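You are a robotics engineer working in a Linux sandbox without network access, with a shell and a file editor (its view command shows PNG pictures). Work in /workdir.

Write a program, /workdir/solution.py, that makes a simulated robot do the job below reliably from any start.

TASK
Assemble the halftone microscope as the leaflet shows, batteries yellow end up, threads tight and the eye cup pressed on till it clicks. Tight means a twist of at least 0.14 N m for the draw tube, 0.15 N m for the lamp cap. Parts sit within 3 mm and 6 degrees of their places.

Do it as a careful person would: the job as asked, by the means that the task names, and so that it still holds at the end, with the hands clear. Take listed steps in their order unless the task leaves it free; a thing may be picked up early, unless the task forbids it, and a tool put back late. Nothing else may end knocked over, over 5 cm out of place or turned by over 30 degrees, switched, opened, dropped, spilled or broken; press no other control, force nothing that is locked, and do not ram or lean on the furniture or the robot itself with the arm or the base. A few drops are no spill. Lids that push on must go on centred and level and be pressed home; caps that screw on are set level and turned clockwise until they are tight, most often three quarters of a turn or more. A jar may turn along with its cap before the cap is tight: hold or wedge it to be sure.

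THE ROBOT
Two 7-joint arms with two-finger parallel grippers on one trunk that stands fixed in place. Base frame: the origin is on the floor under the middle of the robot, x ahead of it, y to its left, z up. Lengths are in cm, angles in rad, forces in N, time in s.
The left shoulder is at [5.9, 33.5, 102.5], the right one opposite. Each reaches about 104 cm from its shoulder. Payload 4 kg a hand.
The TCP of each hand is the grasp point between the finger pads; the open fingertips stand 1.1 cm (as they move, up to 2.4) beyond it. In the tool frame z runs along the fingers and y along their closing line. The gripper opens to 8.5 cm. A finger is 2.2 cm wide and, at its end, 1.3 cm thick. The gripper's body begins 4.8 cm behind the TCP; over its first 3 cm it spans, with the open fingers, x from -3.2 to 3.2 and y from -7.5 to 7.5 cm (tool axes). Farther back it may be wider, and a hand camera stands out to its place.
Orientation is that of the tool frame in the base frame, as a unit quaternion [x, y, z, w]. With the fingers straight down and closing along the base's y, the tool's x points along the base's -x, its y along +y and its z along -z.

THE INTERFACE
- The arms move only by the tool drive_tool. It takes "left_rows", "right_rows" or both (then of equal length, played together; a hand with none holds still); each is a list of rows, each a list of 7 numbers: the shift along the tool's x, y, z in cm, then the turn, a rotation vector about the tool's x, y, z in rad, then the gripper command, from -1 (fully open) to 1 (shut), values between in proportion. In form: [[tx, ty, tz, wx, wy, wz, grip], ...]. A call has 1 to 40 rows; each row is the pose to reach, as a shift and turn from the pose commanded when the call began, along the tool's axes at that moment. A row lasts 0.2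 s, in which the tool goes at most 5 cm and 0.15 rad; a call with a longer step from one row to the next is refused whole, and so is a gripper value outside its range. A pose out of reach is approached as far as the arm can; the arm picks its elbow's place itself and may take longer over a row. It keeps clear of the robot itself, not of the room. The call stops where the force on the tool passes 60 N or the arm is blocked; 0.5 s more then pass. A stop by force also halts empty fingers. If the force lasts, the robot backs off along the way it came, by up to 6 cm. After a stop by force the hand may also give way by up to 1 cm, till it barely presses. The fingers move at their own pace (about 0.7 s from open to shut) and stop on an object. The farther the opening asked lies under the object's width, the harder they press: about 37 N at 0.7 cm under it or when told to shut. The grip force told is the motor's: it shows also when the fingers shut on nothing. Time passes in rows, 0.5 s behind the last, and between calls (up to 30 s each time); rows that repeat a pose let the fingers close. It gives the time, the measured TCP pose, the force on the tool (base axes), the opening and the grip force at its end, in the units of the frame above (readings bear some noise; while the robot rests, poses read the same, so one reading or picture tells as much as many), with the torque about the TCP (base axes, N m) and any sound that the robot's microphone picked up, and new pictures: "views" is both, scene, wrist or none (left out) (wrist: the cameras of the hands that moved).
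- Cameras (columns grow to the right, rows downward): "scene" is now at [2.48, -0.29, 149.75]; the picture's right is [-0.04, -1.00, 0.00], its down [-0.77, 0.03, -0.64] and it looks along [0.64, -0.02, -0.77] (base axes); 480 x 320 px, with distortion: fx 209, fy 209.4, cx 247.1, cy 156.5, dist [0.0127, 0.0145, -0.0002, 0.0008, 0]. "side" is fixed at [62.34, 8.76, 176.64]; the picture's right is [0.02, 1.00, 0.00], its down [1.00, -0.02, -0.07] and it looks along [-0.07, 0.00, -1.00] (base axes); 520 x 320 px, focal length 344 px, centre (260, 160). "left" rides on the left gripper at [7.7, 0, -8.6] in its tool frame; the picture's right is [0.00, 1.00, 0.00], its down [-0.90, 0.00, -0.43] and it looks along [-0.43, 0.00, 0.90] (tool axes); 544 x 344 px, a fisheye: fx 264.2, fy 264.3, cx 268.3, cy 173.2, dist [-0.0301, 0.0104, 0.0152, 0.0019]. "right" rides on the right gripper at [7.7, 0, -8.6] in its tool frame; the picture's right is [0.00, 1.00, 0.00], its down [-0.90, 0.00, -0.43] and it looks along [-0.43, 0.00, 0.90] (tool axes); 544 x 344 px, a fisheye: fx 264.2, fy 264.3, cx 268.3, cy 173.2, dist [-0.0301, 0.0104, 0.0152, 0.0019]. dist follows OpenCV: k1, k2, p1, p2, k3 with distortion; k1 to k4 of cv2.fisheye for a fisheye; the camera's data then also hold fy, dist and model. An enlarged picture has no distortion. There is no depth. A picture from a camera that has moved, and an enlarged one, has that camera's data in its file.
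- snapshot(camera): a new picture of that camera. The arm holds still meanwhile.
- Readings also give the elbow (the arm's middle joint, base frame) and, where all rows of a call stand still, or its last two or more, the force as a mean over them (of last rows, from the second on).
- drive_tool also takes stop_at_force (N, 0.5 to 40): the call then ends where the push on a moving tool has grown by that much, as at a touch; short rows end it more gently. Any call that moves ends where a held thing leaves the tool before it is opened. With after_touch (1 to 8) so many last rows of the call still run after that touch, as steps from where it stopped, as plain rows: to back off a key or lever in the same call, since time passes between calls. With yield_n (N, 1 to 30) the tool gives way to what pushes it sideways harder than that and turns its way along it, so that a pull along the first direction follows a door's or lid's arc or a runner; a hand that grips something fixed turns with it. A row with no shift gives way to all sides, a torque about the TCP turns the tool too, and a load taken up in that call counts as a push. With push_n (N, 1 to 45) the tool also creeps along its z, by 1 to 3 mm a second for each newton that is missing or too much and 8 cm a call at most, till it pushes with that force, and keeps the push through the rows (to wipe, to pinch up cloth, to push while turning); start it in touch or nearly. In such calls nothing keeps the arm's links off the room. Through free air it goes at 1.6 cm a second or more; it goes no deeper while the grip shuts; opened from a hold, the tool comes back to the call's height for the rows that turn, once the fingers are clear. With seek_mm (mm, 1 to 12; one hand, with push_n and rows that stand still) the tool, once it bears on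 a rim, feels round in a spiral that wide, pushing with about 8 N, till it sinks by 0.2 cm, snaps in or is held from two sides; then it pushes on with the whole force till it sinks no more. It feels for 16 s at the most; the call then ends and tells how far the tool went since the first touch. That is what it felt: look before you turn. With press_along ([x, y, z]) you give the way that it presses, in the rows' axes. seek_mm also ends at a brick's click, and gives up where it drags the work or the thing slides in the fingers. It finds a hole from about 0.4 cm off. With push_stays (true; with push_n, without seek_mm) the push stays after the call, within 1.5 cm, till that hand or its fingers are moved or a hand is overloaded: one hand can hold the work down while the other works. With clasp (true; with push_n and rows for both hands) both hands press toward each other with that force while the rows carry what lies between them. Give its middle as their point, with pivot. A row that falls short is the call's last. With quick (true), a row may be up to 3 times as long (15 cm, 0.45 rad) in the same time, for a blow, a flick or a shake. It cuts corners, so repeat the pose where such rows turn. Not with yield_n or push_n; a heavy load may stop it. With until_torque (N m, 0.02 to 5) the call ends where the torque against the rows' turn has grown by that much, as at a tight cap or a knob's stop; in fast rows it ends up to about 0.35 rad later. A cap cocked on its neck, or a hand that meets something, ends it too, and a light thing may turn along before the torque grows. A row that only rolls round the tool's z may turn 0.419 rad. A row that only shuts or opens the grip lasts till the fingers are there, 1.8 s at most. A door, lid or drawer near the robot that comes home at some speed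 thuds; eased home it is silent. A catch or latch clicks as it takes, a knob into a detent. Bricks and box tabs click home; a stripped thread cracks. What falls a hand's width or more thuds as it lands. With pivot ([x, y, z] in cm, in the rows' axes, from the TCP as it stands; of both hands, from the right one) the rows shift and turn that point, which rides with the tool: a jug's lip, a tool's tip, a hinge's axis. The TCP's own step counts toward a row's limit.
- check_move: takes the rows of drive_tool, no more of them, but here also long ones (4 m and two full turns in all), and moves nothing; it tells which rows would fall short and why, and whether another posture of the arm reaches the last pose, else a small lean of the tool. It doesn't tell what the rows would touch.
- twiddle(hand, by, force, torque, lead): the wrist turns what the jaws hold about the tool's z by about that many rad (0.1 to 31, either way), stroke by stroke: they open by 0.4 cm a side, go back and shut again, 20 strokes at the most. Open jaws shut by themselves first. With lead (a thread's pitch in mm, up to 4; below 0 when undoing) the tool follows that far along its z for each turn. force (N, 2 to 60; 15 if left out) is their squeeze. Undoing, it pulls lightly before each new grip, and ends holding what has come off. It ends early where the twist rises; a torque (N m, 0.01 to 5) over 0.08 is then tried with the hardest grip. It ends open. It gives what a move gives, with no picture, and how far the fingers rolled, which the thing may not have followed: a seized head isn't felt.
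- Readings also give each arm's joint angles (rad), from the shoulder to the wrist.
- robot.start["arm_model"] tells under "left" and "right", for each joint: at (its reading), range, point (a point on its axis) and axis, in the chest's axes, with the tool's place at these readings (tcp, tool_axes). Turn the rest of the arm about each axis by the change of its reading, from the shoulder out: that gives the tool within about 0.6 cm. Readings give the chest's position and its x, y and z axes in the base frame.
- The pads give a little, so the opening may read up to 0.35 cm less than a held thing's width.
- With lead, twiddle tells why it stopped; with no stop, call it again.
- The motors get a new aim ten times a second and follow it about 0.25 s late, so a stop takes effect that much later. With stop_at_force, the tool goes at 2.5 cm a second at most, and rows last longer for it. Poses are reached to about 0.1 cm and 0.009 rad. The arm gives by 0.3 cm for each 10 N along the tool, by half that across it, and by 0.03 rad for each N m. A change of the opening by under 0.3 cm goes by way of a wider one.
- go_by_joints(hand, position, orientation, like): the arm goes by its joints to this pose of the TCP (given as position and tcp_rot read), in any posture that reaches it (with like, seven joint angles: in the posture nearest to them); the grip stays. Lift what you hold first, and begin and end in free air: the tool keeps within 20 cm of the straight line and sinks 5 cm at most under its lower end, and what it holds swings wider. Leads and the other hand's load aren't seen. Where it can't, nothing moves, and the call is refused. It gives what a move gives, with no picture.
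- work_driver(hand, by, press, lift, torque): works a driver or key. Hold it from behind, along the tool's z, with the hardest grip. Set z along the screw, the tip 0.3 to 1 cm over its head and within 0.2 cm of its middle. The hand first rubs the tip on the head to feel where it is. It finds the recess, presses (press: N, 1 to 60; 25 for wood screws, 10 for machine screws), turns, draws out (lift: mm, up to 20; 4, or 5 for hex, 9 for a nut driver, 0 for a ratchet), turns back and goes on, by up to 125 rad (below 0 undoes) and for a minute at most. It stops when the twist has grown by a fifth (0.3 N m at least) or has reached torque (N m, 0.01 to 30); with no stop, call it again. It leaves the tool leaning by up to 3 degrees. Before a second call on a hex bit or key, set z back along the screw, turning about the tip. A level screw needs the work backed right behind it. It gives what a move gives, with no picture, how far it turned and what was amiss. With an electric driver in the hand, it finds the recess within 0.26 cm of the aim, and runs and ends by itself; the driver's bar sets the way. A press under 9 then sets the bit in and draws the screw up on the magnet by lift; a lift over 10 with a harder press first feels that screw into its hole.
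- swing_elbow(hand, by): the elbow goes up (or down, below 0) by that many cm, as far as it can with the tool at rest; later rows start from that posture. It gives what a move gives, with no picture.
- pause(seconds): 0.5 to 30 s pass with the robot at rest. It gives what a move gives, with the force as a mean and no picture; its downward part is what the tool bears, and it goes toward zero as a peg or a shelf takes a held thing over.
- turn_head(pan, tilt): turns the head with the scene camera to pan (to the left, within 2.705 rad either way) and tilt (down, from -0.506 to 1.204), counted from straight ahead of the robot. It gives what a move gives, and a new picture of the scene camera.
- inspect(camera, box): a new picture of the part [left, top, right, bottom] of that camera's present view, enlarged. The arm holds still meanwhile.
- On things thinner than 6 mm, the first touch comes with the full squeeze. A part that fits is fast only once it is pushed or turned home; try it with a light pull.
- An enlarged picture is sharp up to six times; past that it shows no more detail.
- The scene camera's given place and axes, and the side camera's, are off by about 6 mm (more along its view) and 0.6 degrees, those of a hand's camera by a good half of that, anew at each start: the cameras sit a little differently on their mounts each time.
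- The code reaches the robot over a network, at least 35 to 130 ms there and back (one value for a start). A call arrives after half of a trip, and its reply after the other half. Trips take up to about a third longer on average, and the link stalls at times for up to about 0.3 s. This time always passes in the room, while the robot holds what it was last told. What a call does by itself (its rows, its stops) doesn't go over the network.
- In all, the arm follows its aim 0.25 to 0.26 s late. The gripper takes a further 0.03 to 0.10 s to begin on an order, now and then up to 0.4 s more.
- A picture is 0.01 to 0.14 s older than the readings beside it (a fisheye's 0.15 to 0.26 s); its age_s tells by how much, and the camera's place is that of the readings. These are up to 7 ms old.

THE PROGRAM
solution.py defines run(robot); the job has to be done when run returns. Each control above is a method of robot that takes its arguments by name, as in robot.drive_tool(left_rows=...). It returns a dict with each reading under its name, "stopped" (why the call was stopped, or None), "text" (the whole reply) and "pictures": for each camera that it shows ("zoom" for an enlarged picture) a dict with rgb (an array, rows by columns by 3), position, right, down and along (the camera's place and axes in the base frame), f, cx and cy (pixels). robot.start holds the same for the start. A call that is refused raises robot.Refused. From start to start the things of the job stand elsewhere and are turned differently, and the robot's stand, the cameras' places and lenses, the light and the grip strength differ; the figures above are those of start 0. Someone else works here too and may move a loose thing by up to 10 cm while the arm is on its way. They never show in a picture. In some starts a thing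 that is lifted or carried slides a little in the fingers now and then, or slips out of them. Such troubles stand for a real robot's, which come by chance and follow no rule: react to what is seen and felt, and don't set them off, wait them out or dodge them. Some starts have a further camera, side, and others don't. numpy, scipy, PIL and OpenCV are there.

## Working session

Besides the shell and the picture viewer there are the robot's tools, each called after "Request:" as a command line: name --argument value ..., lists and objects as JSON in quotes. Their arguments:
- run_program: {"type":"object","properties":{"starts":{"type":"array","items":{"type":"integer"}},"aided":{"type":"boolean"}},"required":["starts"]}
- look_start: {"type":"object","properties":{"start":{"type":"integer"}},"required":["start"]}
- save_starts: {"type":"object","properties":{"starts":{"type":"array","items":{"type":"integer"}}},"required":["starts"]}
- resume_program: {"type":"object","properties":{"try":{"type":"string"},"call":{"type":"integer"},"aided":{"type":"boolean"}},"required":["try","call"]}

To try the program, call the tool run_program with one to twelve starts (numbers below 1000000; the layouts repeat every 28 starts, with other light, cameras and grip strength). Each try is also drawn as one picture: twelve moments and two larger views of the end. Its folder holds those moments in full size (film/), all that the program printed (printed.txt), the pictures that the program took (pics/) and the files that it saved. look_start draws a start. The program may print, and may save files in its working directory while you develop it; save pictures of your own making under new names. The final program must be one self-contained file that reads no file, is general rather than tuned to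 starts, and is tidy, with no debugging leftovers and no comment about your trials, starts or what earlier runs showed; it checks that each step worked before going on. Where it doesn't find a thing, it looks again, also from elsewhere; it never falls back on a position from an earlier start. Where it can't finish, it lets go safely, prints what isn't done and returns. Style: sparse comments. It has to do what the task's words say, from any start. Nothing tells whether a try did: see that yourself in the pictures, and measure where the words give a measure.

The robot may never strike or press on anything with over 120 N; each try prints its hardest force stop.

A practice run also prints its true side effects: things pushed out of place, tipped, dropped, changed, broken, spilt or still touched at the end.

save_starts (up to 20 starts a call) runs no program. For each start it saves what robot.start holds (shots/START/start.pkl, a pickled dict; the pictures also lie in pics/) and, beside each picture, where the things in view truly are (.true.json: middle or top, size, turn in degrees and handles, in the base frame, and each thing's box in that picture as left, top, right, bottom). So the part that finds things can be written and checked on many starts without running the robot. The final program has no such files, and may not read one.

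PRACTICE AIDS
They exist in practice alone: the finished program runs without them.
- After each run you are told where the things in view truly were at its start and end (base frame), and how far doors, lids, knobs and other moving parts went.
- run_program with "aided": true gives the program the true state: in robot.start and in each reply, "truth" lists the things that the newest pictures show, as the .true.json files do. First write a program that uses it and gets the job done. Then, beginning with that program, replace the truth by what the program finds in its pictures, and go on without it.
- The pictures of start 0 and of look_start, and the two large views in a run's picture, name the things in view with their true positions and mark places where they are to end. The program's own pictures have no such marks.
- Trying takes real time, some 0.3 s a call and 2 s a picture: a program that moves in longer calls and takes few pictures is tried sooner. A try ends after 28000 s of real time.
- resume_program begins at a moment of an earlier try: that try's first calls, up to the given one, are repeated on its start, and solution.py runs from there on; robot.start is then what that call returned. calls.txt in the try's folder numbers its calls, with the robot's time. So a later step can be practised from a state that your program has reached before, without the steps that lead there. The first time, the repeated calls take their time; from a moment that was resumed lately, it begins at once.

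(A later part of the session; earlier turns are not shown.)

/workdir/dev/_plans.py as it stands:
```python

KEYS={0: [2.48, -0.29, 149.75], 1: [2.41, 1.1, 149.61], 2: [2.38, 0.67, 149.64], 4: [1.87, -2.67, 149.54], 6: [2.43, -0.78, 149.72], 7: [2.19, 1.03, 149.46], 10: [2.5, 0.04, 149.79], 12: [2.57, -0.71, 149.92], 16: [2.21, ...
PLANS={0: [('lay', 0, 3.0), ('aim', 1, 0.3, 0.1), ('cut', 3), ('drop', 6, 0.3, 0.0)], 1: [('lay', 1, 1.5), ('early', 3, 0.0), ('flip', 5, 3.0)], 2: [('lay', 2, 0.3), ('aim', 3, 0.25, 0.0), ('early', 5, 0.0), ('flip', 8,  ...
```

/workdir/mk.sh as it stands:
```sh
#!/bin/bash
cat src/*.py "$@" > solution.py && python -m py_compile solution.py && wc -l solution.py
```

```bash
cd /workdir && cat src/30_hand.py src/40_plan.py
```

```text
# ---------------------------------------------------------------- hands

DOWN = np.diag([-1.0, 1.0, -1.0])
FULL_OPENING, SPARE, HOVER = 8.5, 1.2, 7.0
EASY_POSTURE = [-0.3, 0.4, -0.8, 1.45, 0.3, 1.45, 2.2]
CLEAR_SIGHT, MOST_LEAN = 0.2, np.pi / 3
ARM, FOREARM, WRIST = 42.08, 31.43, 30.95
FISHEYE_F, FISHEYE_CENTRE = 264.0, np.array([270.0, 172.0])


def tool_axes(yaw, lean=np.zeros(3)):
    """Fingers down and turned by yaw about the vertical, then leant by a level rotation vector."""
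    return turn(lean) @ turn(yaw * UP) @ DOWN


def fingertip(opening):
    """How far the fingertips stand beyond the TCP."""
    return -3.27 + np.sqrt(5.7 ** 2 - (opening / 2 - 0.6) ** 2)


@dataclass
class Hold:
    """A grip on a part: the part's pose in the tool frame and its width between the pads."""
    part: Part
    pose: Pose
    width: float
    cost: float = 0.0

    def suits(self, axis):
        """Whether the part's axis can point that way without the tool leaning too far."""
        return abs(angle_between(axis, UP) - angle_between(self.pose.axis, -UP)) < MOST_LEAN

    def squared(self, pose):
        """This grip on the part at that pose, once the pads have centred it and set it square."""
        axis = self.pose.axis if abs(self.pose.axis[1]) > 0.9 else pose.axis * [1, 0, 1]
        return Hold(self.part, Pose(pose.p * [1, 0, 1], swing(UP, axis)), self.width)


class Hand:
    def __init__(self, robot, side, readings):
        self.robot, self.side, self.readings = robot, side, readings
        self.sign = 1 if side == "left" else -1
        self.lens, self.offsets, self.hold = Lens(), [], None
        self.unwound = self.clicked = False
        self.grip = 1 - 2 * min(self.opening / FULL_OPENING, 1)
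        self.shoulder = np.add(robot.start["arm_model"][side]["point"][1], readings["chest position"])
        place = self.shoulder + [32, 18.5 * self.sign, 1.5]
        self.rest = Pose(place, tool_axes(self.yaw(place, 0.5)))

    def read(self, name):
        return self.readings[f"{self.side}_{name}"]

    @property
    def pose(self):
        return Pose(np.array(self.read("position"), float), Rotation.from_quat(self.read("tcp_rot")).as_matrix())

    @property
    def opening(self):
        return self.read("width")

    def grips(self, width):
        return width - 0.45 < self.opening < width + 0.2

    def is_empty(self):
        self.stay()
        return self.opening < 0.6

    @property
    def contorted(self):
        return np.abs(np.subtract(self.read("joint angles"), EASY_POSTURE))[[0, 2]].max() > 1.5

    @property
    def overhang(self):
        """How far the held part stands out beyond the fingertips."""
        return self.hold.pose.p[2] + self.hold.part.shape.height / 2 - fingertip(self.hold.width)

    def check_load(self):
        if self.is_empty():
            raise Trouble(f"the {self.hold.part.name} has left the fingers")

    def call(self, control, **arguments):
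        reply = getattr(self.robot, control)(**arguments)
        self.readings.update({key: value for key, value in reply.items() if key != "pictures"})
        self.clicked |= any(line.startswith("heard") and ("snap" in line or "click" in line) for line in reply["text"].splitlines())
        return reply

    def yaw(self, point, twist=0.0):
        """The yaw of the tool at that point when the wrist has been turned by twist from pointing away."""
        return float(np.arctan2(point[1] - self.shoulder[1], point[0] - self.shoulder[0])) + self.sign * twist

    def twist_and_lean(self, pose):
        lean = swing(-UP, pose.axis)
        level = lean.T @ pose.R @ DOWN
        twist = self.sign * (np.arctan2(level[1, 0], level[0, 0]) - self.yaw(pose.p))
        return (twist + 0.2) % (2 * np.pi) - 0.2, rotvec(lean)

    def reaches(self, pose, spare=1.5):
        """Whether the arm, with its elbow up, can take this pose."""
        line = pose.p - WRIST * pose.axis - self.shoulder
        span = np.linalg.norm(line)
        if not 28 < span < ARM + FOREARM - spare:
            return False
        bend = np.arccos((span ** 2 + FOREARM ** 2 - ARM ** 2) / (2 * span * FOREARM))
        forearm = turn(bend * unit(np.cross(UP, line))) @ line
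        return angle_between(forearm, pose.axis) < 2.03 - 0.05 * spare and abs(self.twist_and_lean(pose)[0] - 3) < 3 - 0.2 * spare

    def unwind(self, height):
        """Rises to that height and goes by the joints to the place of rest, in the posture that the work is planned for."""
        if self.pose.p[2] < height:
            self.shift((height - self.pose.p[2]) * UP, 2.0)
        self.call("go_by_joints", hand=self.side, position=self.rest.p.tolist(), like=EASY_POSTURE,
                  orientation=Rotation.from_matrix(self.rest.R).as_quat().tolist())
        self.unwound = True

    def between(self, start, goal, stride, pace):
        (twist0, lean0), (twist1, lean1) = self.twist_and_lean(start), self.twist_and_lean(goal)
        yaw0, yaw1 = self.yaw(start.p, twist0), self.yaw(goal.p, twist1)
        rotation = abs(yaw1 - yaw0) + np.linalg.norm(lean1 - lean0)
        count = int(max(np.linalg.norm(goal.p - start.p) / stride, rotation / pace)) + 1
        return [Pose(start.p + s * (goal.p - start.p), tool_axes(yaw0 + s * (yaw1 - yaw0), lean0 + s * (lean1 - lean0)))
                for s in np.arange(1, count + 1) / count]

    def trace(self, goals, stride, pace):
        poses = [self.pose]
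        for goal in goals:
            poses += self.between(poses[-1], goal, stride, pace)
        return poses[1:]

    def rows(self, poses):
        back = self.pose.inverse()
        return [[*map(float, step.p), *map(float, rotvec(step.R)), self.grip] for step in (back * p for p in poses)]

    def drive(self, rows, **options):
        return self.call("drive_tool", **{f"{self.side}_rows": rows}, **options)

    def stay(self, count=1, **options):
        return self.drive([[0, 0, 0, 0, 0, 0, self.grip]] * count, **options)

    def move(self, *goals, stride=3.0):
        """Goes through the poses in free air."""
        poses = self.trace(goals, stride, 0.13)
        while poses:
            count = next((k for k, pose in enumerate(poses[:40]) if np.linalg.norm(rotvec(self.pose.R.T @ pose.R)) > 2.8), 40)
            reply = self.drive(self.rows(poses[:count]))
            last, poses = poses[:count][-1], poses[count:]
            if reply["stopped"]:
                raise Trouble(f"the {self.side} hand was stopped: {reply['stopped']}")
            if np.linalg.norm(self.pose.p - last.p) > 1.5 or np.linalg.norm(rotvec(self.pose.R.T @ last.R)) > 0.15:
                self.unwound = False
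                raise Trouble(f"the {self.side} hand did not get where it was sent")

    def shift(self, by, stride=1.0, **options):
        """A straight move; tells why it was stopped, if it was."""
        count = int(np.linalg.norm(by) / stride) + 1
        step = self.pose.R.T @ by / count
        return self.drive([[*map(float, k * step), 0, 0, 0, self.grip] for k in range(1, count + 1)], **options)["stopped"]

    def settle(self, goal, tolerance=0.04):
        """Works off the arm's small level error. The arm only answers to a step of some size, so each one has a hop."""
        for _ in range(6):
            if apart(goal.p, self.pose.p) < tolerance and np.linalg.norm(rotvec(self.pose.R.T @ goal.R)) < 0.008:
                return
            self.drive(self.rows([goal.shifted(0.3 * UP), goal]))

    def wiggle(self, radius, push):
        """Pushes along the tool while it goes once round a small circle and rolls to and fro."""
        rows = [[radius * np.cos(a), radius * np.sin(a), 0, 0, 0, 0.12 * np.sin(2 * a), self.grip] for a in np.arange(1, 13) * np.pi / 6]
        self.drive(rows + [[0, 0, 0, 0, 0, 0, self.grip]] * 2, push_n=push)

    def set_opening(self, opening):
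        self.grip = float(1 - 2 * np.clip(opening / FULL_OPENING, 0, 1))
        self.stay()

    def withdraw(self):
        self.move(self.pose.shifted(-HOVER * self.pose.axis), stride=1.5)

    def release(self):
        self.set_opening(self.opening + SPARE)
        self.hold = None
        self.withdraw()

    def picture(self, point, span):
        """An enlarged view that takes in that span on each side of the point."""
        self.stay()
        local = (self.pose * CAMERA).to_own(point)
        off_axis = np.arctan2(np.hypot(*local[:2]), local[2])
        middle = FISHEYE_CENTRE + FISHEYE_F * off_axis * unit(local[:2] + 1e-9)
        half = np.maximum(45.0, FISHEYE_F * np.arctan(np.array(span) / np.linalg.norm(local)))
        box = np.clip(np.r_[middle - half, middle + half], 0, [544, 344, 544, 344])
        reply = self.robot.inspect(camera=self.side, box=[int(b) for b in box])
        view = View(reply["pictures"]["zoom"], self.lens)
        self.offsets.append((view.told * CAMERA.inverse()).p - self.pose.p)
        self.lens.offset = np.mean(self.offsets, axis=0)
        return view


def looking_at(point, yaw, pitch, distance):
    """The tool pose whose camera sees the point clear of the fingers, at that pitch from straight down."""
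    axes = tool_axes(yaw, (pitch - CLEAR_SIGHT) * heading(yaw - np.pi / 2))
    sight = np.array([-np.sin(CLEAR_SIGHT), 0, np.cos(CLEAR_SIGHT)])
    return Pose(point - axes @ (distance * sight + CAMERA.p), axes)


# ---------------------------------------------------------------- planning

PAD = 1.1


@cache
def hand_points(opening):
    """Points on the hand in the tool frame, and the margin that each needs."""
    tip, pad = fingertip(opening), opening / 2
    boxes = [((-PAD, pad, tip - 3.8), (PAD, pad + 1.3, tip), 0.6, 0.0),
             ((-1.9, pad, tip - 6.5), (1.9, pad + 3.4, tip - 3.8), 1.2, 0.1),
             ((-1.4, 4, -10), (1.4, 7.6, -2.5), 1.5, 0.3),
             ((-3.2, 0, -12), (3.2, 4.5, -4.8), 2, 0.6),
             ((3, 0, -14), (10.5, 4.5, -7.3), 2, 0.6),
             ((-4.7, 0, -36), (4.7, 4.7, -12), 4, 1.0)]
    faces = [(box_points(low, high, step)[0] * [1, side, 1], margin) for (low, high, step, margin), side in product(boxes, (1, -1))]
    return joined((points, np.full(len(points), margin)) for points, margin in faces)


def clearance(room, obstacles, tool, opening, hold=None):
    """The least gap between the hand, with what it holds, and the obstacles."""
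    points, margins = hand_points(round(min(opening, FULL_OPENING), 1))
    gap = (room.distance(tool.to_base(points), obstacles) - margins).min()
    if hold:
        gap = min(gap, room.distance((tool * hold.pose).to_base(hold.part.shape.rims[0][::5]), obstacles).min())
    return gap


def route(room, hand, goal):
    """Poses that take the hand to the goal through free air, as low as can be."""
    obstacles, start, options = room.obstacles(), hand.pose, []

    def gap(pose):
        return clearance(room, obstacles, pose, hand.opening, hand.hold)

    wanted = min(2.5, gap(start), gap(goal)) - 0.1
    for rise, back in sorted(product((0, 3, 7, 12, 18), (0, 4, 9, 16)), key=sum):
        level = min(start.p[2], goal.p[2]) + rise
        way = [pose.shifted(max(level - pose.p[2], 0) * UP - back * heading(hand.yaw(pose.p))) for pose in (start, goal)]
        poses = hand.trace([*way, goal], 2.0, 0.2)
        if all(hand.reaches(pose, 0.3) for pose in poses[1:]):
            options.append((min(map(gap, poses)), [*way, goal] if rise or back else [goal]))
            if options[-1][0] > wanted:
                break
    least, way = max(options, key=lambda option: option[0], default=(-np.inf, None))
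    if least < min(wanted, 0.3):
        raise Trouble(f"the {hand.side} hand has no free way")
    return way


def viewpoints(room, hand, point, wishes, screens):
    """For each wished (twist, pitch, distance), a tool pose much like it that is free and adds a new view."""
    changes = sorted(product(np.arange(-1.8, 1.9, 0.3), (0, -0.15, 0.15, -0.3, 0.3, 0.45), (0, 3, 7, 12)),
                     key=lambda change: np.abs(change) @ [1, 2.5, 0.08])
    poses, sights, obstacles = [], [], room.obstacles()
    for wish in wishes:
        for twist, pitch, distance in np.add(wish, changes):
            pose = looking_at(point, hand.yaw(point, twist), pitch, distance)
            eye = (pose * CAMERA).p
            if (pose.p[2] > room.table + 11 and hand.reaches(pose, 2.0)
                    and all(angle_between(eye - point, sight) > 0.3 for sight in sights)
                    and not room.screened(point, eye, screens)
                    and clearance(room, obstacles, pose, hand.opening, hand.hold) > 2.5):
                poses.append(pose)
                sights.append(eye - point)
                break
    return sorted(poses, key=lambda pose: hand.twist_and_lean(pose)[0])


def make_hold(part, end=1, slant=0.0, share=1.0, bite=PAD):
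    """The grip at one end of a part with the fingers slanted from its axis.

    One corner of the pads reaches that share of the usual way down the part, the other passes its axis by bite."""
    shape, side = part.shape, -1 if slant < 0 else 1
    depth = min(share * part.hold, shape.height - 0.25, 3.5)
    down = np.arange(0, depth + 0.15, 0.05)
    widths = shape.width_at(end * (shape.height / 2 - down))
    width, tip = widths.max(), fingertip(widths.max()) * UP
    out, beyond = np.array([np.sin(slant), 0, -np.cos(slant)]), side * np.array([np.cos(slant), 0, np.sin(slant)])
    face = (out @ (tip - [side * PAD, 0, 0]) + depth) * out + (beyond @ (tip + [side * PAD, 0, 0]) - bite) * beyond
    line = face - down[:, None] * out
    contact = 0.05 * np.sum((abs(line[:, 0]) < PAD - 0.1) & (line[:, 2] < tip[2] - 0.1) & (widths > width - 0.1))
    if contact < 0.4:
        return None
    cost = 2 * abs(slant) + 0.3 * abs(np.log(share)) + 0.3 * abs(bite - PAD) + 1.5 * max(0.9 - contact, 0)
    return Hold(part, Pose(face - shape.height / 2 * out, turn([0, np.pi * (end > 0) - slant, 0])), width, cost)


def endwise_hold(part, side, share, aside):
    """The grip across both ends, for a part that has rolled up against something."""
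    middle = np.array([aside, 0, fingertip(part.shape.height) - share * part.shape.radius])
    return Hold(part, Pose(middle, turn([side * np.pi / 2, 0, 0])), part.shape.height, 4.5 - share + abs(aside))


def all_holds(part):
    slants = (0, 0.15, 0.3, 0.45, 0.6, 0.8, 1.0, 1.3, np.pi / 2)
    holds = [make_hold(part, *options) for options in product(
        (1, -1), {side * slant for side in (1, -1) for slant in slants}, (1, 0.75, 1.35, 2), (PAD, 1.5, 1.9, 0.95, 0.75, 0.5))]
    holds += [endwise_hold(part, *options) for options in product((1, -1), (0.6, 0.3), (0, 0.6, -0.6))]
    return sorted(filter(None, holds), key=lambda hold: hold.cost)


def tool_for(room, hand, hold, place, hover=HOVER, spare=1.5):
    """The (cost, tool pose) of the best turn of the hand round a part at that place, or None."""
    obstacles, options = room.obstacles(place.p), []
    toward = np.arctan2(place.axis[1], place.axis[0]) if abs(place.axis[2]) < 0.999 else hand.yaw(place.p)
    for spin in toward + np.arange(0, 2 * np.pi, np.pi / 12):
        tool = Pose(place.p, turn(toward * UP) @ turn([0, angle_between(UP, place.axis), 0])
                    @ turn((spin - toward) * UP)) * hold.pose.inverse()
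        way = [tool.shifted(-back * tool.axis) for back in (0, 2, 4, hover)]
        if angle_between(tool.axis, -UP) < MOST_LEAN and hand.reaches(way[0], spare) and hand.reaches(way[-1], spare):
            gap = clearance(room, obstacles, tool, hold.width)
            if gap > 0.12:
                gap = min(gap, *(clearance(room, obstacles, pose, hold.width + SPARE) for pose in way))
                wide = clearance(room, obstacles, way[0].shifted(UP), hold.width + SPARE)
                cost = 3 * max(0.6 - gap, 0) + 0.3 * max(2 - wide, 0) + 0.02 * abs(hand.twist_and_lean(tool)[0] - 0.7)
                options += [(cost, tool)] * int(gap > 0.12)
    return min(options, key=lambda option: option[0], default=None)


def handover_spots(room, part, origin, giver, taker):
    """Free spots at which the taker could grip the part from above."""
    return [spot for spot in room.free_spots(part.shape.radius, origin, giver.shoulder, taker.shoulder)
            if tool_for(room, taker, make_hold(part), Pose(spot + part.shape.height / 2 * UP))]


def landing(room, hand, hold, spots, axis, spare=1.5):
    """The (cost, tool pose) with which the held part can be set down with its axis that way, or None."""
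    for spot in spots:
        place = Pose(spot + hold.part.shape.depth(axis) * UP, swing(UP, axis))
        if found := tool_for(room, hand, hold, place, spare=spare):
            return found
    return None


def resting_axes(hand):
    """Upright is best; else lying so that this hand can stand it up; else on its head, where there is more room."""
    return UP, *-heading(np.radians([-20.0, -110.0, 70.0]) * hand.sign), -UP


def plan_transfer(room, hands, builder, part):
    """The hand, grip and tool pose with which to bring a part to where the builder can take it from above."""
    spots = {hand: handover_spots(room, part, part.pose.p, hand, builder) for hand in hands}
    for axis in resting_axes(builder):
        best = np.inf, None
        for hold, hand in product([hold for hold in all_holds(part) if hold.suits(part.pose.axis) and hold.suits(axis)], hands):
            if hold.cost >= best[0]:
                break
            if (pick := tool_for(room, hand, hold, part.pose)) and hold.cost + pick[0] < best[0]:
                if (drop := landing(room, hand, hold, spots[hand], axis, 2.2)) and hold.cost + pick[0] + drop[0] < best[0]:
                    best = hold.cost + pick[0] + drop[0], (hand, hold, pick[1])
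        if best[1]:
            return best[1]
    raise Trouble(f"no grip on the {part.name} is free")


def plan_pull(room, hand, distance):
    """The grip on the lamp tube, the shift and the tool pose with which to get the stand that much nearer the shoulder."""
    tube, base = Part("stand", LAMP_TUBE, LAMP_X, 0, STAND.members[2][1][2], 2.5), STAND.members[0][0]
    others = [(shape, pose) for shape, pose in room.obstacles() if apart(pose.p, room.stand.p) > LAMP_X + 0.1]
    footprint = room.stand.to_base(base.lines[0] + UP)

    def merit(aside):
        shift = -distance / np.cos(aside) * heading(hand.yaw(room.stand.p) + aside)
        return min(room.distance(footprint + shift, others).min(), 0.5) - 0.1 * abs(aside), shift

    shift = max(map(merit, np.arange(-0.6, 0.61, 0.2)), key=lambda option: option[0])[1]
    for slant in (0, 0.15, 0.3, 0.45):
        hold = make_hold(tube, slant=slant)
        if pick := tool_for(room, hand, hold, room.stand * Pose(tube.home)):
            return hold, shift, pick[1]
    raise Trouble("the stand is out of reach")
```

```bash
cd /workdir && cat src/50_job.py
```

```text
# ---------------------------------------------------------------- the job

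ALL_ROUND = (0.4, 0.8, 24), (0.4, 0.25, 17), (1.8, 0.5, 22), (3.1, 0.4, 24), (1.0, 0.3, 30), (4.6, 0.5, 20)
TWO_SIDES = (0.4, 0.55, 25), (1.5, 0.55, 25)
FROM_ABOVE = (0.4, 0.2, 20), (2.6, 0.2, 20)
ASLANT = (0.4, 0.75, 22), (1.8, 0.65, 22)
EASY_REACH, HEADROOM, TIGHT, TRIES = 66.5, 25.0, 0.18, 12


class Job:
    def __init__(self, robot):
        readings = dict(robot.start)
        self.hands = [Hand(robot, side, readings) for side in ("left", "right")]
        self.mishaps = Trouble, robot.Refused, ValueError, cv2.error
        self.room, self.builder, self.surveys, self.mapped = Room(), None, 0, False

    def travel(self, hand, goal):
        for other in self.hands:
            if other is not hand:
                self.park(other)
        self.go(hand, goal)

    def go(self, hand, goal):
        if hand.contorted and not hand.hold:
            hand.unwind(self.room.table + HEADROOM)
        hand.move(*route(self.room, hand, goal))

    def park(self, hand):
        if np.linalg.norm(hand.pose.p - hand.rest.p) > 2:
            self.go(hand, hand.rest)

    def look(self, hand, point, span, wishes, screens=()):
        views = []
        for pose in viewpoints(self.room, hand, point, wishes, screens):
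            self.travel(hand, pose)
            views.append(hand.picture(point, span))
        if len(views) < 2:
            raise Trouble(f"the {hand.side} hand cannot get a good look")
        return views

    def lose_track(self, what):
        self.mapped = False
        raise Trouble(f"the {what} is not where it was")

    # Finding things

    def survey(self):
        """Pictures the whole table, from other places each time, and finds everything on it."""
        room, views = self.room, []
        jitter = np.random.default_rng(self.surveys).uniform(-4, 4, 2) * (self.surveys > 0)
        self.surveys += 1
        for hand in self.hands:
            hand.set_opening(FULL_OPENING)
            across = hand.shoulder[1] + hand.sign * np.array([13, -2, -17, -32])
            for x, y, pitch in [(57, y, 0.3) for y in across] + [(75, y, 0.5) for y in across[::-1]]:
                point = room.on_table(np.array([x, y]) + jitter, 1)
                for pose in viewpoints(room, hand, point, [(0.4, pitch, 41)], ()):
                    self.travel(hand, pose)
                    views.append(hand.picture(point, (24, 17)))
        room.map_out(views)
        self.builder = min(self.hands, key=lambda hand: apart(hand.shoulder, room.stand.p))
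        self.measure_stand()
        if room.board:
            lens = next((hand.lens for hand in self.hands if not hand.lens.known), None)
            room.board, _ = refine([view for view in views if apart(view.camera.p, room.board.p) < 45], BOARD,
                                   Pose(room.on_table(room.board.p), room.board.R), SLIDING,
                                   (0.8, 0.6, 0.45, 0.3, 0.2, 0.15), lens)
        room.find_parts()
        self.mapped = True

    def measure_stand(self):
        """Finds the stand's exact pose; the first time, also the builder's camera mount and the table's height."""
        room, lens = self.room, self.builder.lens
        middle = room.stand.to_base(np.array([(BARREL_X + LAMP_X) / 2, 0, 8.5]))
        if lens.known:
            if not room.follow_stand(self.look(self.builder, middle, 7, ALL_ROUND[::2]), room.stand_shape):
                self.lose_track("stand")
            return
        pose, met = calibrate(self.look(self.builder, middle, 6.5, ALL_ROUND), room.stand_shape, room.stand, STAND.members[1:], LEVEL)
        if met < 0.35:
            lens.mount = Pose(np.zeros(3))
            self.lose_track("stand")
        room.stand, room.table, lens.play = pose, pose.p[2], 0.08

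    def locate(self, part):
        """Finds the part's exact pose, and gives the close views of it."""
        room = self.room
        for _ in range(4):
            if not part.pose:
                break
            spot = part.pose.p
            hand = min(self.hands, key=lambda hand: max(apart(spot, hand.shoulder), 69) + 0.1 * (hand is not self.builder))
            self.learn_mount(hand)
            views = self.look(hand, spot, 5, TWO_SIDES, room.obstacles(spot))
            seen = room.identify(views, part.shape, spot)
            was_sure = room.forget(spot, part.shape) == 1
            if seen.score > SURE:
                pose = room.at_rest(views, seen.shape, seen.pose)
                room.confirm(seen.shape, pose)
                if seen.shape is part.shape:
                    part.pose = pose
                    return views
            elif was_sure:
                break
            room.assign()
        part.disturbed = True
        self.lose_track(part.name)

    def learn_mount(self, hand):
        """Calibrates the helper's camera on a part that is within its easy reach."""
        room = self.room
        if hand.lens.known:
            return
        part = min((part for part in room.loose if part.pose),
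                   key=lambda part: apart(part.pose.p, hand.shoulder) + 8 * ("black" in part.shape.paints))
        views = self.look(hand, part.pose.p, 5, ALL_ROUND, room.obstacles(part.pose.p))
        seen = room.identify(views[::2], part.shape, part.pose.p)
        pose, _ = calibrate(views, seen.shape, seen.pose, [(seen.shape, np.zeros(3))], FREE)
        pose = room.at_rest(views, seen.shape, pose)
        pose, met = refine(views, seen.shape, pose, SLIDING if abs(pose.axis[2]) > 0.999 else FREE, lens=hand.lens)
        if met < 0.4:
            hand.lens.mount = Pose(np.zeros(3))
            self.lose_track(part.name)
        hand.lens.play = 0.1

    def look_at_seat(self, part):
        """Sets the part's pose to what its column shows, or to None; gives the views."""
        room = self.room
        views = self.look(self.builder, room.on_column(part, max(part.seat, part.mouth - 1)), 5,
                          FROM_ABOVE if part.sunk > 0 else ASLANT)
        if not room.follow_stand(views, room.stand_shape.with_parts([(part.shape, part.home)])):
            self.measure_stand()
        part.pose = room.at_column(views, part)
        return views

    # Handling

    def close_on(self, hand, hold, tool):
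        """Goes the last of the way to the tool pose with care, and shuts the fingers."""
        hand.shift(tool.p - hand.pose.p, 0.5, stop_at_force=5)
        if np.linalg.norm(tool.p - hand.pose.p) > 0.45:
            raise Trouble(f"the fingers met something on the way to the {hold.part.name}")
        hand.set_opening(0)
        if not hand.grips(hold.width):
            raise Trouble(f"the fingers missed the {hold.part.name}")

    def grip(self, hand, hold, tool, views):
        room, part = self.room, hold.part
        self.learn_mount(hand)
        hand.set_opening(hold.width + SPARE)
        self.travel(hand, tool.shifted(-HOVER * tool.axis))
        view = hand.picture(part.pose.p, 4)
        score, pose = search([view], part.shape, [part.pose], 1.5, [0.0], 60)[0]
        if score < 0.25 or apart(pose.p, part.pose.p) > 0.4:
            raise Trouble(f"the {part.name} has been moved")
        pose = room.at_rest(views + [view], part.shape, part.pose)
        tilt = swing(part.pose.axis, pose.axis)
        tool = Pose(pose.p + tilt @ (tool.p - part.pose.p), tilt @ tool.R)
        hand.move(tool.shifted((1 - HOVER) * tool.axis))
        self.close_on(hand, hold, tool)
        hand.hold = hold.squared(hand.pose.inverse() * pose)
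        room.forget(pose.p)
        part.pose = None

    def take(self, hand, hold, tool, views):
        self.grip(hand, hold, tool, views)
        hand.withdraw()

    def check_hold(self, hand):
        """Looks at how the part sits in the fingers now; tells whether that was plain to see."""
        hold = hand.hold
        view = hand.picture((hand.pose * hold.pose).p, 3.5)
        hand.check_load()
        pose, met = in_fingers(view, hold.part.shape, view.tool * hold.pose)
        if met > 0.45:
            hold.pose = view.tool.inverse() * pose
        return met > 0.45

    def let_go(self, hand):
        hand.check_load()
        hand.hold.part.pose = hand.pose * hand.hold.pose
        hand.release()

    def put_down(self, hand):
        """Sets the held part down within the builder's reach, or else anywhere."""
        room, hold = self.room, hand.hold
        for taker in self.builder, hand:
            spots = handover_spots(room, hold.part, (hand.pose * hold.pose).p, hand, taker)
            for axis, spot in product(resting_axes(taker), spots):
                if (found := landing(room, hand, hold, [spot + 0.25 * UP], axis)) and self.lands(hand, found[1]):
                    self.let_go(hand)
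                    return room.confirm(hold.part.shape, hold.part.pose)
        raise Trouble(f"there is no place for the {hold.part.name}")

    def lands(self, hand, tool):
        """Lowers the held part till it bears; tells whether that was on the floor meant for it."""
        place = tool * hand.hold.pose
        self.travel(hand, tool.shifted(-HOVER * tool.axis))
        self.check_hold(hand)
        tool = place * hand.hold.pose.inverse()
        hand.move(tool.shifted((1 - HOVER) * tool.axis))
        if not hand.shift(tool.p + 0.8 * UP - hand.pose.p, 0.5, stop_at_force=3):
            hand.shift(-1.8 * UP, 0.2, stop_at_force=3)
        if np.linalg.norm(hand.pose.p - tool.p) < 0.7 or hand.pose.p[2] < tool.p[2]:
            return True
        hand.withdraw()
        return False

    def transfer(self, part, views):
        hand, hold, tool = plan_transfer(self.room, self.hands, self.builder, part)
        self.take(hand, hold, tool, views)
        self.put_down(hand)

    def fetch(self, part):
        """Gets the part into the builder's fingers, gripped straight from above."""
        for _ in range(4):
            views = self.locate(part)
            hold = make_hold(part)
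            if pick := tool_for(self.room, self.builder, hold, part.pose):
                return self.take(self.builder, hold, pick[1], views)
            self.transfer(part, views)
        raise Trouble(f"the {part.name} does not come to stand within reach")

    def bring_stand_near(self):
        """Slides the stand a little toward the builder, by its lamp tube, if it is at the edge of the arm's reach."""
        room, hand = self.room, self.builder
        beyond = max(apart(room.on_column(part, 0), hand.shoulder) for part in room.loose) - EASY_REACH
        if beyond < 0.7:
            return
        hold, way, tool = plan_pull(room, hand, beyond)
        hand.set_opening(hold.width + SPARE)
        self.travel(hand, tool.shifted(-HOVER * tool.axis))
        self.mapped = False
        self.close_on(hand, hold, tool)
        start = hand.pose.p
        hand.shift(way, 0.3, stop_at_force=20)
        room.stand = room.stand.shifted((hand.pose.p - start) * [1, 1, 0])
        hand.release()
        self.measure_stand()
        self.mapped = True

    # Assembling

    def over_mouth(self, part, gap, twist):
        """The builder's pose that has its part upright and that far over the mouth."""
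        held, middle = self.builder.hold.pose, self.room.on_column(part, part.mouth + gap + part.shape.height / 2)
        axes = tool_axes(self.builder.yaw(middle, twist))
        axes = swing(axes @ held.axis, UP) @ axes
        return Pose(middle - axes @ held.p, axes)

    def depth(self, part):
        """How far the held part's lower end is under the mouth."""
        hand = self.builder
        hand.check_load()
        return self.room.table + part.mouth + part.shape.height / 2 - (hand.pose * hand.hold.pose).p[2]

    def insert(self, part):
        """Brings the held part to its mouth and makes the joint."""
        room, hand = self.room, self.builder
        found = tool_for(room, hand, hand.hold, Pose(room.on_column(part, part.mouth + part.shape.height / 2)), 4)
        if not found:
            raise Trouble("the stand is out of reach")
        twist = hand.twist_and_lean(found[1])[0]
        self.travel(hand, self.over_mouth(part, 4, twist))
        part.disturbed = True
        view = hand.picture(room.stand.to_base(np.array([(BARREL_X + LAMP_X) / 2, 0, 8.0])), 7)
        if not room.follow_stand([view], room.stand_shape):
            self.measure_stand()
            self.travel(hand, self.over_mouth(part, 4, twist))
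        if not self.check_hold(hand) or angle_between(hand.hold.pose.axis, -UP) > 0.2 or hand.overhang < 0.45:
            raise Trouble(f"the {part.name} sits askew in the fingers")
        goal = self.over_mouth(part, 0.7, twist)
        hand.move(goal, stride=1.0)
        hand.settle(goal)
        self.make_joint(part)

    def make_joint(self, part, back_first=False):
        """Lowers the held part until it bears, presses or screws it home and lets go."""
        hand = self.builder
        way_in = min(part.sunk + part.shape.height, hand.overhang)
        hand.clicked = False
        hand.shift((self.depth(part) - way_in - 0.3) * UP, 0.15, stop_at_force=3)
        if part.joint == "thread":
            self.screw(part, back_first)
        else:
            self.press_in(part, 0.7 * way_in)
        part.fast = True
        self.let_go(hand)

    def press_in(self, part, enough):
        hand = self.builder
        for radius, push in (0, 7), (0.12, 7), (0.22, 7), (0.32, 7), (0.42, 7), (0, 11):
            hand.wiggle(radius, push * (1.6 if part.joint == "click" else 1))
            if self.depth(part) > enough and (hand.clicked or part.joint != "click"):
                return
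        if self.depth(part) < enough:
            raise Trouble(f"the {part.name} does not go in")

    def screw(self, part, back_first):
        """Turns the part stroke by stroke until it is tight. Meanwhile the stand bears it, not the hand."""
        hand, hold = self.builder, make_hold(part)
        part.pose, hand.hold = hand.pose * hand.hold.pose, None
        point = part.pose.p + hold.pose.p[2] * UP
        for sense in [-1] * back_first + [1] * 9:
            self.regrip(hold, point, sense)
            rows = [[0, 0, 0, 0, 0, sense * 0.2 * k, 1] for k in range(1, 9)]
            stiff = any(hand.drive(rows, push_n=5, until_torque=0.14 if sense > 0 else 1)["stopped"] for _ in range(3))
            point[2] = hand.pose.p[2]
            if stiff and sense > 0:
                self.regrip(hold, point, sense)
                if self.tighten() > TIGHT:
                    hand.hold = hold
                    return
        raise Trouble(f"the {part.name} does not get tight")

    def regrip(self, hold, point, sense):
        """Opens the fingers, winds the wrist back for a new stroke and grips again."""
        hand = self.builder
        hand.set_opening(hold.width + SPARE)
        goal = Pose(point, tool_axes(hand.yaw(point, 3 + hand.sign * (0.15 + 2.4 * sense))))
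        hand.move(goal)
        hand.settle(goal)
        self.close_on(hand, hold, goal)

    def tighten(self):
        """Turns on in small steps until the twist is well over what is asked, or the pads slip. Gives the twist borne."""
        hand, twists, borne = self.builder, [0.0] * 3, 0.0
        while len(twists) < 28 and borne < TIGHT + 0.08 and twists[-1] < 2 * TIGHT:
            hand.drive([[0, 0, 0, 0, 0, 0.025 * k, 1] for k in (1, 2)], push_n=6)
            twists.append(hand.read("torque")[2])
            borne = max(borne, np.mean(twists[-4:]), twists[-1] - 0.08)
        return borne

    def advance(self, part):
        """Takes the part one step on from wherever it is; tells whether it is seen to be home."""
        room, hand = self.room, self.builder
        if part.disturbed:
            known, views = part.pose, self.look_at_seat(part)
            if room.is_home(part):
                return True
            was_fast, part.fast = part.fast, False
            if part.pose:
                self.mend(part, views, was_fast)
                return False
            part.pose = known
        self.bring_stand_near()
        self.fetch(part)
        self.insert(part)
        return False

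    def mend(self, part, views, was_fast):
        """Goes on with a part that is in line with its mouth but not home, or else takes it off.

        A thread that got tight too soon is backed off first."""
        room, hold = self.room, make_hold(part)
        in_line = apart(part.pose.p, room.on_column(part, 0)) < 0.3 and angle_between(part.pose.axis, UP) < 0.15
        if in_line and (pick := tool_for(room, self.builder, hold, part.pose)):
            self.grip(self.builder, hold, pick[1], views)
            self.make_joint(part, back_first=was_fast)
        else:
            self.transfer(part, views)

    def recover(self):
        """Gets the hands empty, into free air and into their working posture."""
        room = self.room
        for hand in sorted(self.hands, key=lambda hand: -abs(hand.pose.p[1])):
            if hand.hold and hand.is_empty():
                hand.hold, self.mapped = None, False
            if not hand.hold and hand.grip == 1:
                hand.set_opening(hand.opening + SPARE)
            if clearance(room, room.obstacles(), hand.pose, hand.opening, hand.hold) < 2.5:
                hand.shift(-5 * hand.pose.axis, stop_at_force=10)
            if not hand.unwound:
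                hand.unwind(room.table + HEADROOM)
            if hand.hold:
                self.put_down(hand)

    def install(self, part):
        """Tells whether the part got home. When things keep going wrong, the table is surveyed anew."""
        self.room.set_done(part, False)
        setbacks = 0
        for _ in range(TRIES):
            try:
                self.recover()
                if not self.mapped:
                    self.survey()
                if self.advance(part):
                    self.room.set_done(part, True)
                    return True
            except self.mishaps as mishap:
                print(f"{part.name}: {mishap}")
                setbacks += 1
                self.mapped &= setbacks % 2 == 1
        return False

    def clear_away(self):
        for _ in range(3):
            try:
                self.recover()
                for hand in self.hands:
                    self.park(hand)
                return
            except self.mishaps as mishap:
                print(f"clearing away: {mishap}")

    def run(self):
        """Follows the leaflet. The eye cup, next to which the fingers work last, is checked again at the end."""
        room = self.room
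        if not all(self.install(part) for part in room.parts + [part for part in room.parts if part.joint == "click"]):
            print("Not done:", ", ".join(part.name for part in room.loose))
        self.clear_away()


def run(robot):
    Job(robot).run()
```

```bash
cd /workdir && cat dev/inj.py dev/dbg.py dev/plans.py dev/d3.py
```

```text
# fault injection, for practice only
PLAN = dict(faults=[], done=set())
_resting_axes = resting_axes
def fault(kind, part):
    for f in PLAN['faults']:
        if f[0] == kind and f[1] == DBG['job'].room.parts.index(part) and f not in PLAN['done']:
            PLAN['done'].add(f); say('## inject', f, part.name); return f
@wrap(Job, 'fetch')
def _(old, self, part):
    global resting_axes
    for kind in ('lay', 'flip'):
        if f := fault(kind, part):
            side = tuple(heading(np.array([f[2], f[2] + 1.0, f[2] - 1.0, 3.0, 1.5, 4.5])))
            for axes in [side] + [(-UP,)] * (kind == 'flip'):
                resting_axes = lambda hand: axes
                try:
                    views = self.locate(part)
                    hand, hold, tool = plan_transfer(self.room, self.hands, self.builder, part)
                    self.take(hand, hold, tool, views); self.put_down(hand)
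                finally: resting_axes = _resting_axes
            say('## prepared', part.pose.p, part.pose.axis)
    old(self, part)
    if f := fault('drop', part):
        h = self.builder; g = Pose(self.room.on_column(part, part.mouth + 8), h.pose.R)
        g = h.pose.toward(g, f[2]); g = Pose(g.p, tool_axes(h.yaw(g.p, h.twist_and_lean(h.pose)[0]), f[3] * heading(h.yaw(g.p) - np.pi / 2)))
        self.travel(h, g); h.set_opening(h.opening + 1.5); h.stay(3); h.set_opening(0); raise Trouble('injected drop')
    if f := fault('stand', part):
        self.room.stand = Pose(self.room.stand.p + [f[2], f[3], 0], turn(0.3 * UP) @ self.room.stand.R)
@wrap(Job, 'make_joint')
def _(old, self, part, back_first=False):
    h = self.builder
    if f := fault('aim', part): h.shift(np.array([f[2], f[3], 0.3])); h.shift(-0.3 * UP)
    if f := fault('early', part):
        h.shift(np.array([f[2], 0, -0.6])); self.let_go(h); return
    old(self, part, back_first)
@wrap(Job, 'regrip')
def _(old, self, hold, point, sense):
    PLAN['strokes'] = PLAN.get('strokes', 0) + 1
    if PLAN['strokes'] % 2 == 0 and fault('cut', hold.part): raise Trouble('injected cut')
    old(self, hold, point, sense)
@wrap(Job, 'look_at_seat')
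def _(old, self, part):
    views = old(self, part)
    if part.fast and part.pose and fault('cocked', part): part.pose = part.pose.shifted(0.25 * UP)
    return views
@wrap(Job, 'lands')
def _(old, self, hand, tool):
    ok = old(self, hand, tool); place = hand.pose * hand.hold.pose
    log('  landed', ok, place.p, place.axis, 'off', hand.pose.p - tool.p); return ok
@wrap(Job, 'locate')
def _(old, self, part):
    v = old(self, part)
    if part.pose.axis[2] < 0.7: say('  found', part.name, part.pose.p, part.pose.axis, terr(tname(part), part.pose))
    return v
_run = run
def run(robot):
    key = np.array(robot.start['pictures']['scene']['position'])
    s = min(KEYS, key=lambda s: np.linalg.norm(key - KEYS[s])); PLAN['faults'] = PLANS[s]
    _run(robot)


import pickle, time, traceback, resource
np.set_printoptions(precision=2, suppress=True, linewidth=250)
DBG = dict(T={}, t0=time.time(), shots=[], job=None, views=[], last={}, log=[], brief=[])
def extra(r):
    return [l for l in r['text'].split('\n') if l and not l.startswith(('left_','right_','time_s','chest','head','left joints','right joints'))]
def now(): return '%4.0f' % DBG['job'].hands[0].readings['time_s']
def log(*a): DBG['log'].append(' '.join(map(str, (now(), *a))))
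def say(*a): log(*a); _print(DBG['log'][-1][:200])
_print = print
def print(*a): say('**', *a)
def note(r):
    new = {}
    for t in r.get('truth') or []: new.setdefault(t['name'].replace('lamp battery', 'battery'), []).append(t)
    DBG['T'].update(new); DBG['last'] = new
def tname(part): return 'battery' if 'battery' in part.name else part.name
def true_near(name, p, last=True):
    ts = (DBG['last'] if last else DBG['T']).get(name, [])
    return min(ts, key=lambda t: np.linalg.norm(np.array(t['centre']) - p)) if ts else None
def terr(name, pose, dz=0):
    t = pose and true_near(name, pose.p)
    return 'no truth' if not t else 'err %s tilt %d/%.0f' % (pose.p + dz * UP - t['centre'], t['tilt'], np.degrees(angle_between(pose.axis, UP)))
def keep(tag, views, things):
    for v in views:
        im = (255 * (v.rgb / 255.) ** 0.7).astype(np.uint8)
        for sh, po in things:
            _, px, _ = v.outline(sh, po)
            q = np.rint(px[v.inside(px)]).astype(int); im[q[:, 1], q[:, 0]] = (0, 255, 0)
        DBG['shots'].append(tag); cv2.imwrite('fit_%03d_%s.jpg' % (len(DBG['shots']), tag.replace(' ', '_')), im[..., ::-1])
def dump(tag, views, **more):
    DBG['views'].append(dict(tag=tag, t=now(), truth=DBG['last'], views=[dict(jpg=cv2.imencode('.png', v.rgb)[1], told=(v.told.p, v.told.R), f=v.f, centre=v.centre,
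        mount=(v.lens.mount.p, v.lens.mount.R), offset=v.lens.offset, cloth=v.lens.cloth, play=v.lens.play, side='left' if v.lens is DBG['job'].hands[0].lens else 'right') for v in views], **more))
def wrap(cls, name):
    def deco(f):
        old = getattr(cls, name)
        setattr(cls, name, lambda self, *a, **k: f(old, self, *a, **k))
    return deco
def pp(pose): return pose and (pose.p, pose.R)
@wrap(Hand, 'call')
def _(old, self, control, **a):
    r = old(self, control, **a)
    ex = [e for e in extra(r) if 'changed by as much' not in e and 'torque grew' not in e]
    if ex: log('   !', self.side, control, [e[:300] for e in ex], r.get(self.side + '_joint angles') if 'reach' in r['text'] else '')
    return r
class Spy:
    def __init__(self, robot): self._r = robot
    def __getattr__(self, n): return getattr(self._r, n)
    def inspect(self, **a):
        r = self._r.inspect(**a); note(r); return r
@wrap(Room, 'map_out')
def _(old, self, views):
    dump('survey', views); old(self, views)
    log('map', len(views), 'stand', self.stand and self.stand.p, 'board', self.board and self.board.p, 'leaflet', self.leaflet and self.leaflet.p)
@wrap(Room, 'find_parts')
def _(old, self):
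    old(self)
    sc = lambda p: [s.score for s in self.sightings if s.pose is p.pose][0]
    log('parts', ' '.join('%s(%.0f,%.0f %.2f)' % (p.name[:5], *p.pose.p[:2], sc(p)) if p.pose else p.name + ' MISSING' for p in self.loose))
@wrap(Room, 'identify')
def _(old, self, views, shape, spot):
    s = old(self, views, shape, spot)
    if s.score < 0.45 or s.shape is not shape:
        say('identify', spot, '%.2f' % s.score, s.shape is shape); keep('identify', views, [(s.shape, s.pose)]); dump('identify', views, spot=spot)
    return s
@wrap(Room, 'follow_stand')
def _(old, self, views, shape):
    was = self.stand; ok = old(self, views, shape)
    if not ok or apart(was.p, self.stand.p) > 0.08: log('  stand', ok, self.stand.p - was.p, terr('microscope stand', self.stand, 5.8))
    if not ok: dump('stand', views, stand=pp(was), n=9 - len(self.loose))
    return ok
@wrap(Job, 'measure_stand')
def _(old, self):
    old(self); log('stand', self.room.stand.p, terr('microscope stand', self.room.stand, 5.8), self.builder.lens.mount.p)
@wrap(Job, 'learn_mount')
def _(old, self, hand):
    k = hand.lens.known; old(self, hand)
    if not k: log('mount', hand.side, hand.lens.mount.p, rotvec(hand.lens.mount.R) * 1000)
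@wrap(Job, 'locate')
def _(old, self, part):
    v = old(self, part); log(part.name, 'at', part.pose.p, terr(tname(part), part.pose)); return v
@wrap(Job, 'grip')
def _(old, self, hand, hold, tool, views):
    old(self, hand, hold, tool, views); h = hand.hold; DBG['force'] = hand.read('finger_force')
    log('  took', hand.side, 'slant %.2f' % angle_between(hold.pose.axis, -UP), 'off', h.pose.p - hold.pose.p, 'w %.2f/%.2f' % (hand.opening, h.width), hand.read('finger_force'), hand.read('joint angles')[:4])
_in_fingers = in_fingers
def in_fingers(view, shape, pose):
    seen, met = _in_fingers(view, shape, pose); hand = [h for h in DBG['job'].hands if h.lens is view.lens][0]
    d = view.tool.R.T @ (seen.p - pose.p)
    (say if met < 0.47 or angle_between(seen.axis, pose.axis) > 0.05 else log)('  hold', hand.hold.part.name, d, 'tip %.2f met %.2f' % (angle_between(seen.axis, pose.axis), met), terr(tname(hand.hold.part), seen))
    dump('hold', [view], part=hand.hold.part.name, held=pp(hand.hold.pose), tcp=pp(hand.pose), width=hand.opening)
    return seen, met
def sunk(self, part, tag):
    h = self.builder
    log('  ', tag, (h.pose * h.hold.pose).p - part.shape.height / 2 * UP - self.room.on_column(part, part.mouth), 'F', h.read('ft_force'))
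@wrap(Job, 'press_in')
def _(old, self, part, enough):
    sunk(self, part, 'touch'); DBG['wig'] = 0
    try: old(self, part, enough)
    finally: sunk(self, part, 'pressed %d' % DBG['wig']); DBG['brief'].append(DBG['wig'])
@wrap(Hand, 'wiggle')
def _(old, self, *a): DBG['wig'] += 1; old(self, *a)
@wrap(Job, 'screw')
def _(old, self, part, back): sunk(self, part, 'touch'); old(self, part, back)
@wrap(Job, 'tighten')
def _(old, self):
    h = self.builder; T = []; drive = h.drive
    def spy(*a, **k):
        r = drive(*a, **k); T.append(h.read('torque')[2]); return r
    h.drive = spy
    try: b = old(self)
    finally: del h.drive
    log('   twists %.2f' % b, 'z %.2f' % h.pose.p[2], ' '.join('%.0f' % (100 * t) for t in T)); DBG['brief'].append('%.2f' % b)
    return b
@wrap(Hand, 'move')
def _(old, self, *goals, **k):
    try: old(self, *goals, **k)
    except Trouble:
        log('   move', self.side, 'at', self.pose.p, 'goal', goals[-1].p, 'turn', rotvec(self.pose.R.T @ goals[-1].R), self.read('joint angles'), self.read('elbow')); raise
@wrap(Room, 'at_column')
def _(old, self, views, part):
    global polish
    S = []; p = polish
    def polish(*a, **k):
        r = p(*a, **k); S.append(r[0]); return r
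    try: return old(self, views, part)
    finally: polish = p; DBG['score'] = max(S)
@wrap(Job, 'look_at_seat')
def _(old, self, part):
    views = old(self, part); home = Pose(self.room.on_column(part, part.seat)); ok = self.room.is_home(part)
    (log if ok else say)('  seat', part.name, ok, '%.2f' % DBG['score'], part.pose and part.pose.p - home.p, part.pose and 'tilt %.2f' % angle_between(part.pose.axis, UP), 'home', terr(tname(part), home))
    dump('seat', views, part=part.name, stand=pp(self.room.stand), n=self.room.parts.index(part))
    return views
@wrap(Job, 'advance')
def _(old, self, part):
    try: return old(self, part)
    except Trouble: raise
    except Exception: log(traceback.format_exc()); raise
def run(robot):
    job = DBG['job'] = Job(Spy(robot)); note(robot.start)
    try: job.run()
    finally:
        say('end: loose %d, grip %s, %s, real %.0f s cpu %.0f mem %d' % (len(job.room.loose), DBG.get('force'), ' '.join(map(str, DBG['brief'])), time.time() - DBG['t0'], time.process_time(), resource.getrusage(0).ru_maxrss / 1000))
        open('log.txt', 'w').write('\n'.join(DBG['log']) + '\n'); pickle.dump(DBG['views'], open('views.pkl', 'wb'))
import pickle,sys
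PLANS=eval(open(sys.argv[1]).read())
KEYS={s:[float(x) for x in pickle.load(open('shots/%d/start.pkl'%s,'rb'))['pictures']['scene']['position']] for s in PLANS}
print('\nKEYS=%r\nPLANS=%r'%(KEYS,PLANS))
exec(open('/workdir/dev/b1.py').read().split('def one')[0])
import resource
path='runs/026_start12/views.pkl'
r=room_of(path); H=[Hand(R,k,dict(R.start)) for k in ('left','right')]; b=H[1]
print(resource.getrusage(0).ru_maxrss/1000, Lathed.showing.cache_info(), r.chart.views[0].rgb.shape)
def case(job):
    k,pose=job
    for j,q in enumerate(r.parts): r.set_done(q,j<k or j>k and q.pose is None)
    p=r.parts[k]; p.pose=pose; t0=time.time()
    try: h,hold,tool=plan_transfer(r,H,b,p); return p.name,h.side,hold.cost,hold.pose.p,hold.pose.axis,tool.axis,time.time()-t0
    except Trouble as e: return e,time.time()-t0
J=[(5,Pose(np.array([83.25,-16.31,75.83]),swing(UP,unit(np.array([0.21,-0.97,0.08])))))]
for k in (0,4,6):
    sh=r.parts[k].shape
    J.append((k,r.stand*Pose(np.array([0,4+sh.radius,sh.radius]),swing(UP,np.array([-1.,0,0])))))
J.append((0,r.stand*Pose(np.array([0.45,0,1.7]))))
with mp.Pool(2) as pool:
    for o in pool.imap(case,J): print(o,flush=True)
```

```bash
cd /workdir && ls shots | tr '\n' ' ' && cat > dev/plan2.txt <<'E'
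{
7:[('early',0,0.6),('drop',3,0.4,0.6),('aim',5,0.3,0.0)],
12:[('drop',5,0.9,0.4),('early',8,0.3),('cocked',8)],
10:[('drop',1,1.0,0.0),('cocked',3),('flip',4,1.5),('aim',6,0.25,0.1)],
3:[('drop',0,1.0,0.3),('early',5,0.0),('drop',6,1.0,0.2)],
5:[('early',1,0.4),('drop',4,0.8,0.5),('drop',7,0.9,0.6)],
8:[('drop',2,0.9,0.4),('early',3,0.4),('early',6,0.5)],
9:[('drop',3,1.0,0.0),('early',4,0.3),('drop',8,0.9,0.3)],
}
E
python dev/plans.py dev/plan2.txt > dev/_plans.py; ./mk.sh dev/dbg.py dev/_plans.py dev/inj.py; python -m pyflakes solution.py 2>/dev/null | head; df -h /workdir | tail -1; free -m; du -sh runs
```

```text
0 1 10 11 12 13 14 15 16 17 18 19 2 28 29 3 30 4 5 56 57 6 7 8 9 1889 solution.py
/dev/vda        252G  4.0G   78G   5% /
               total        used        free      shared  buff/cache   available
Mem:            3987         309        3744          13         115        3677
Swap:              0           0           0
2.6G	runs
```

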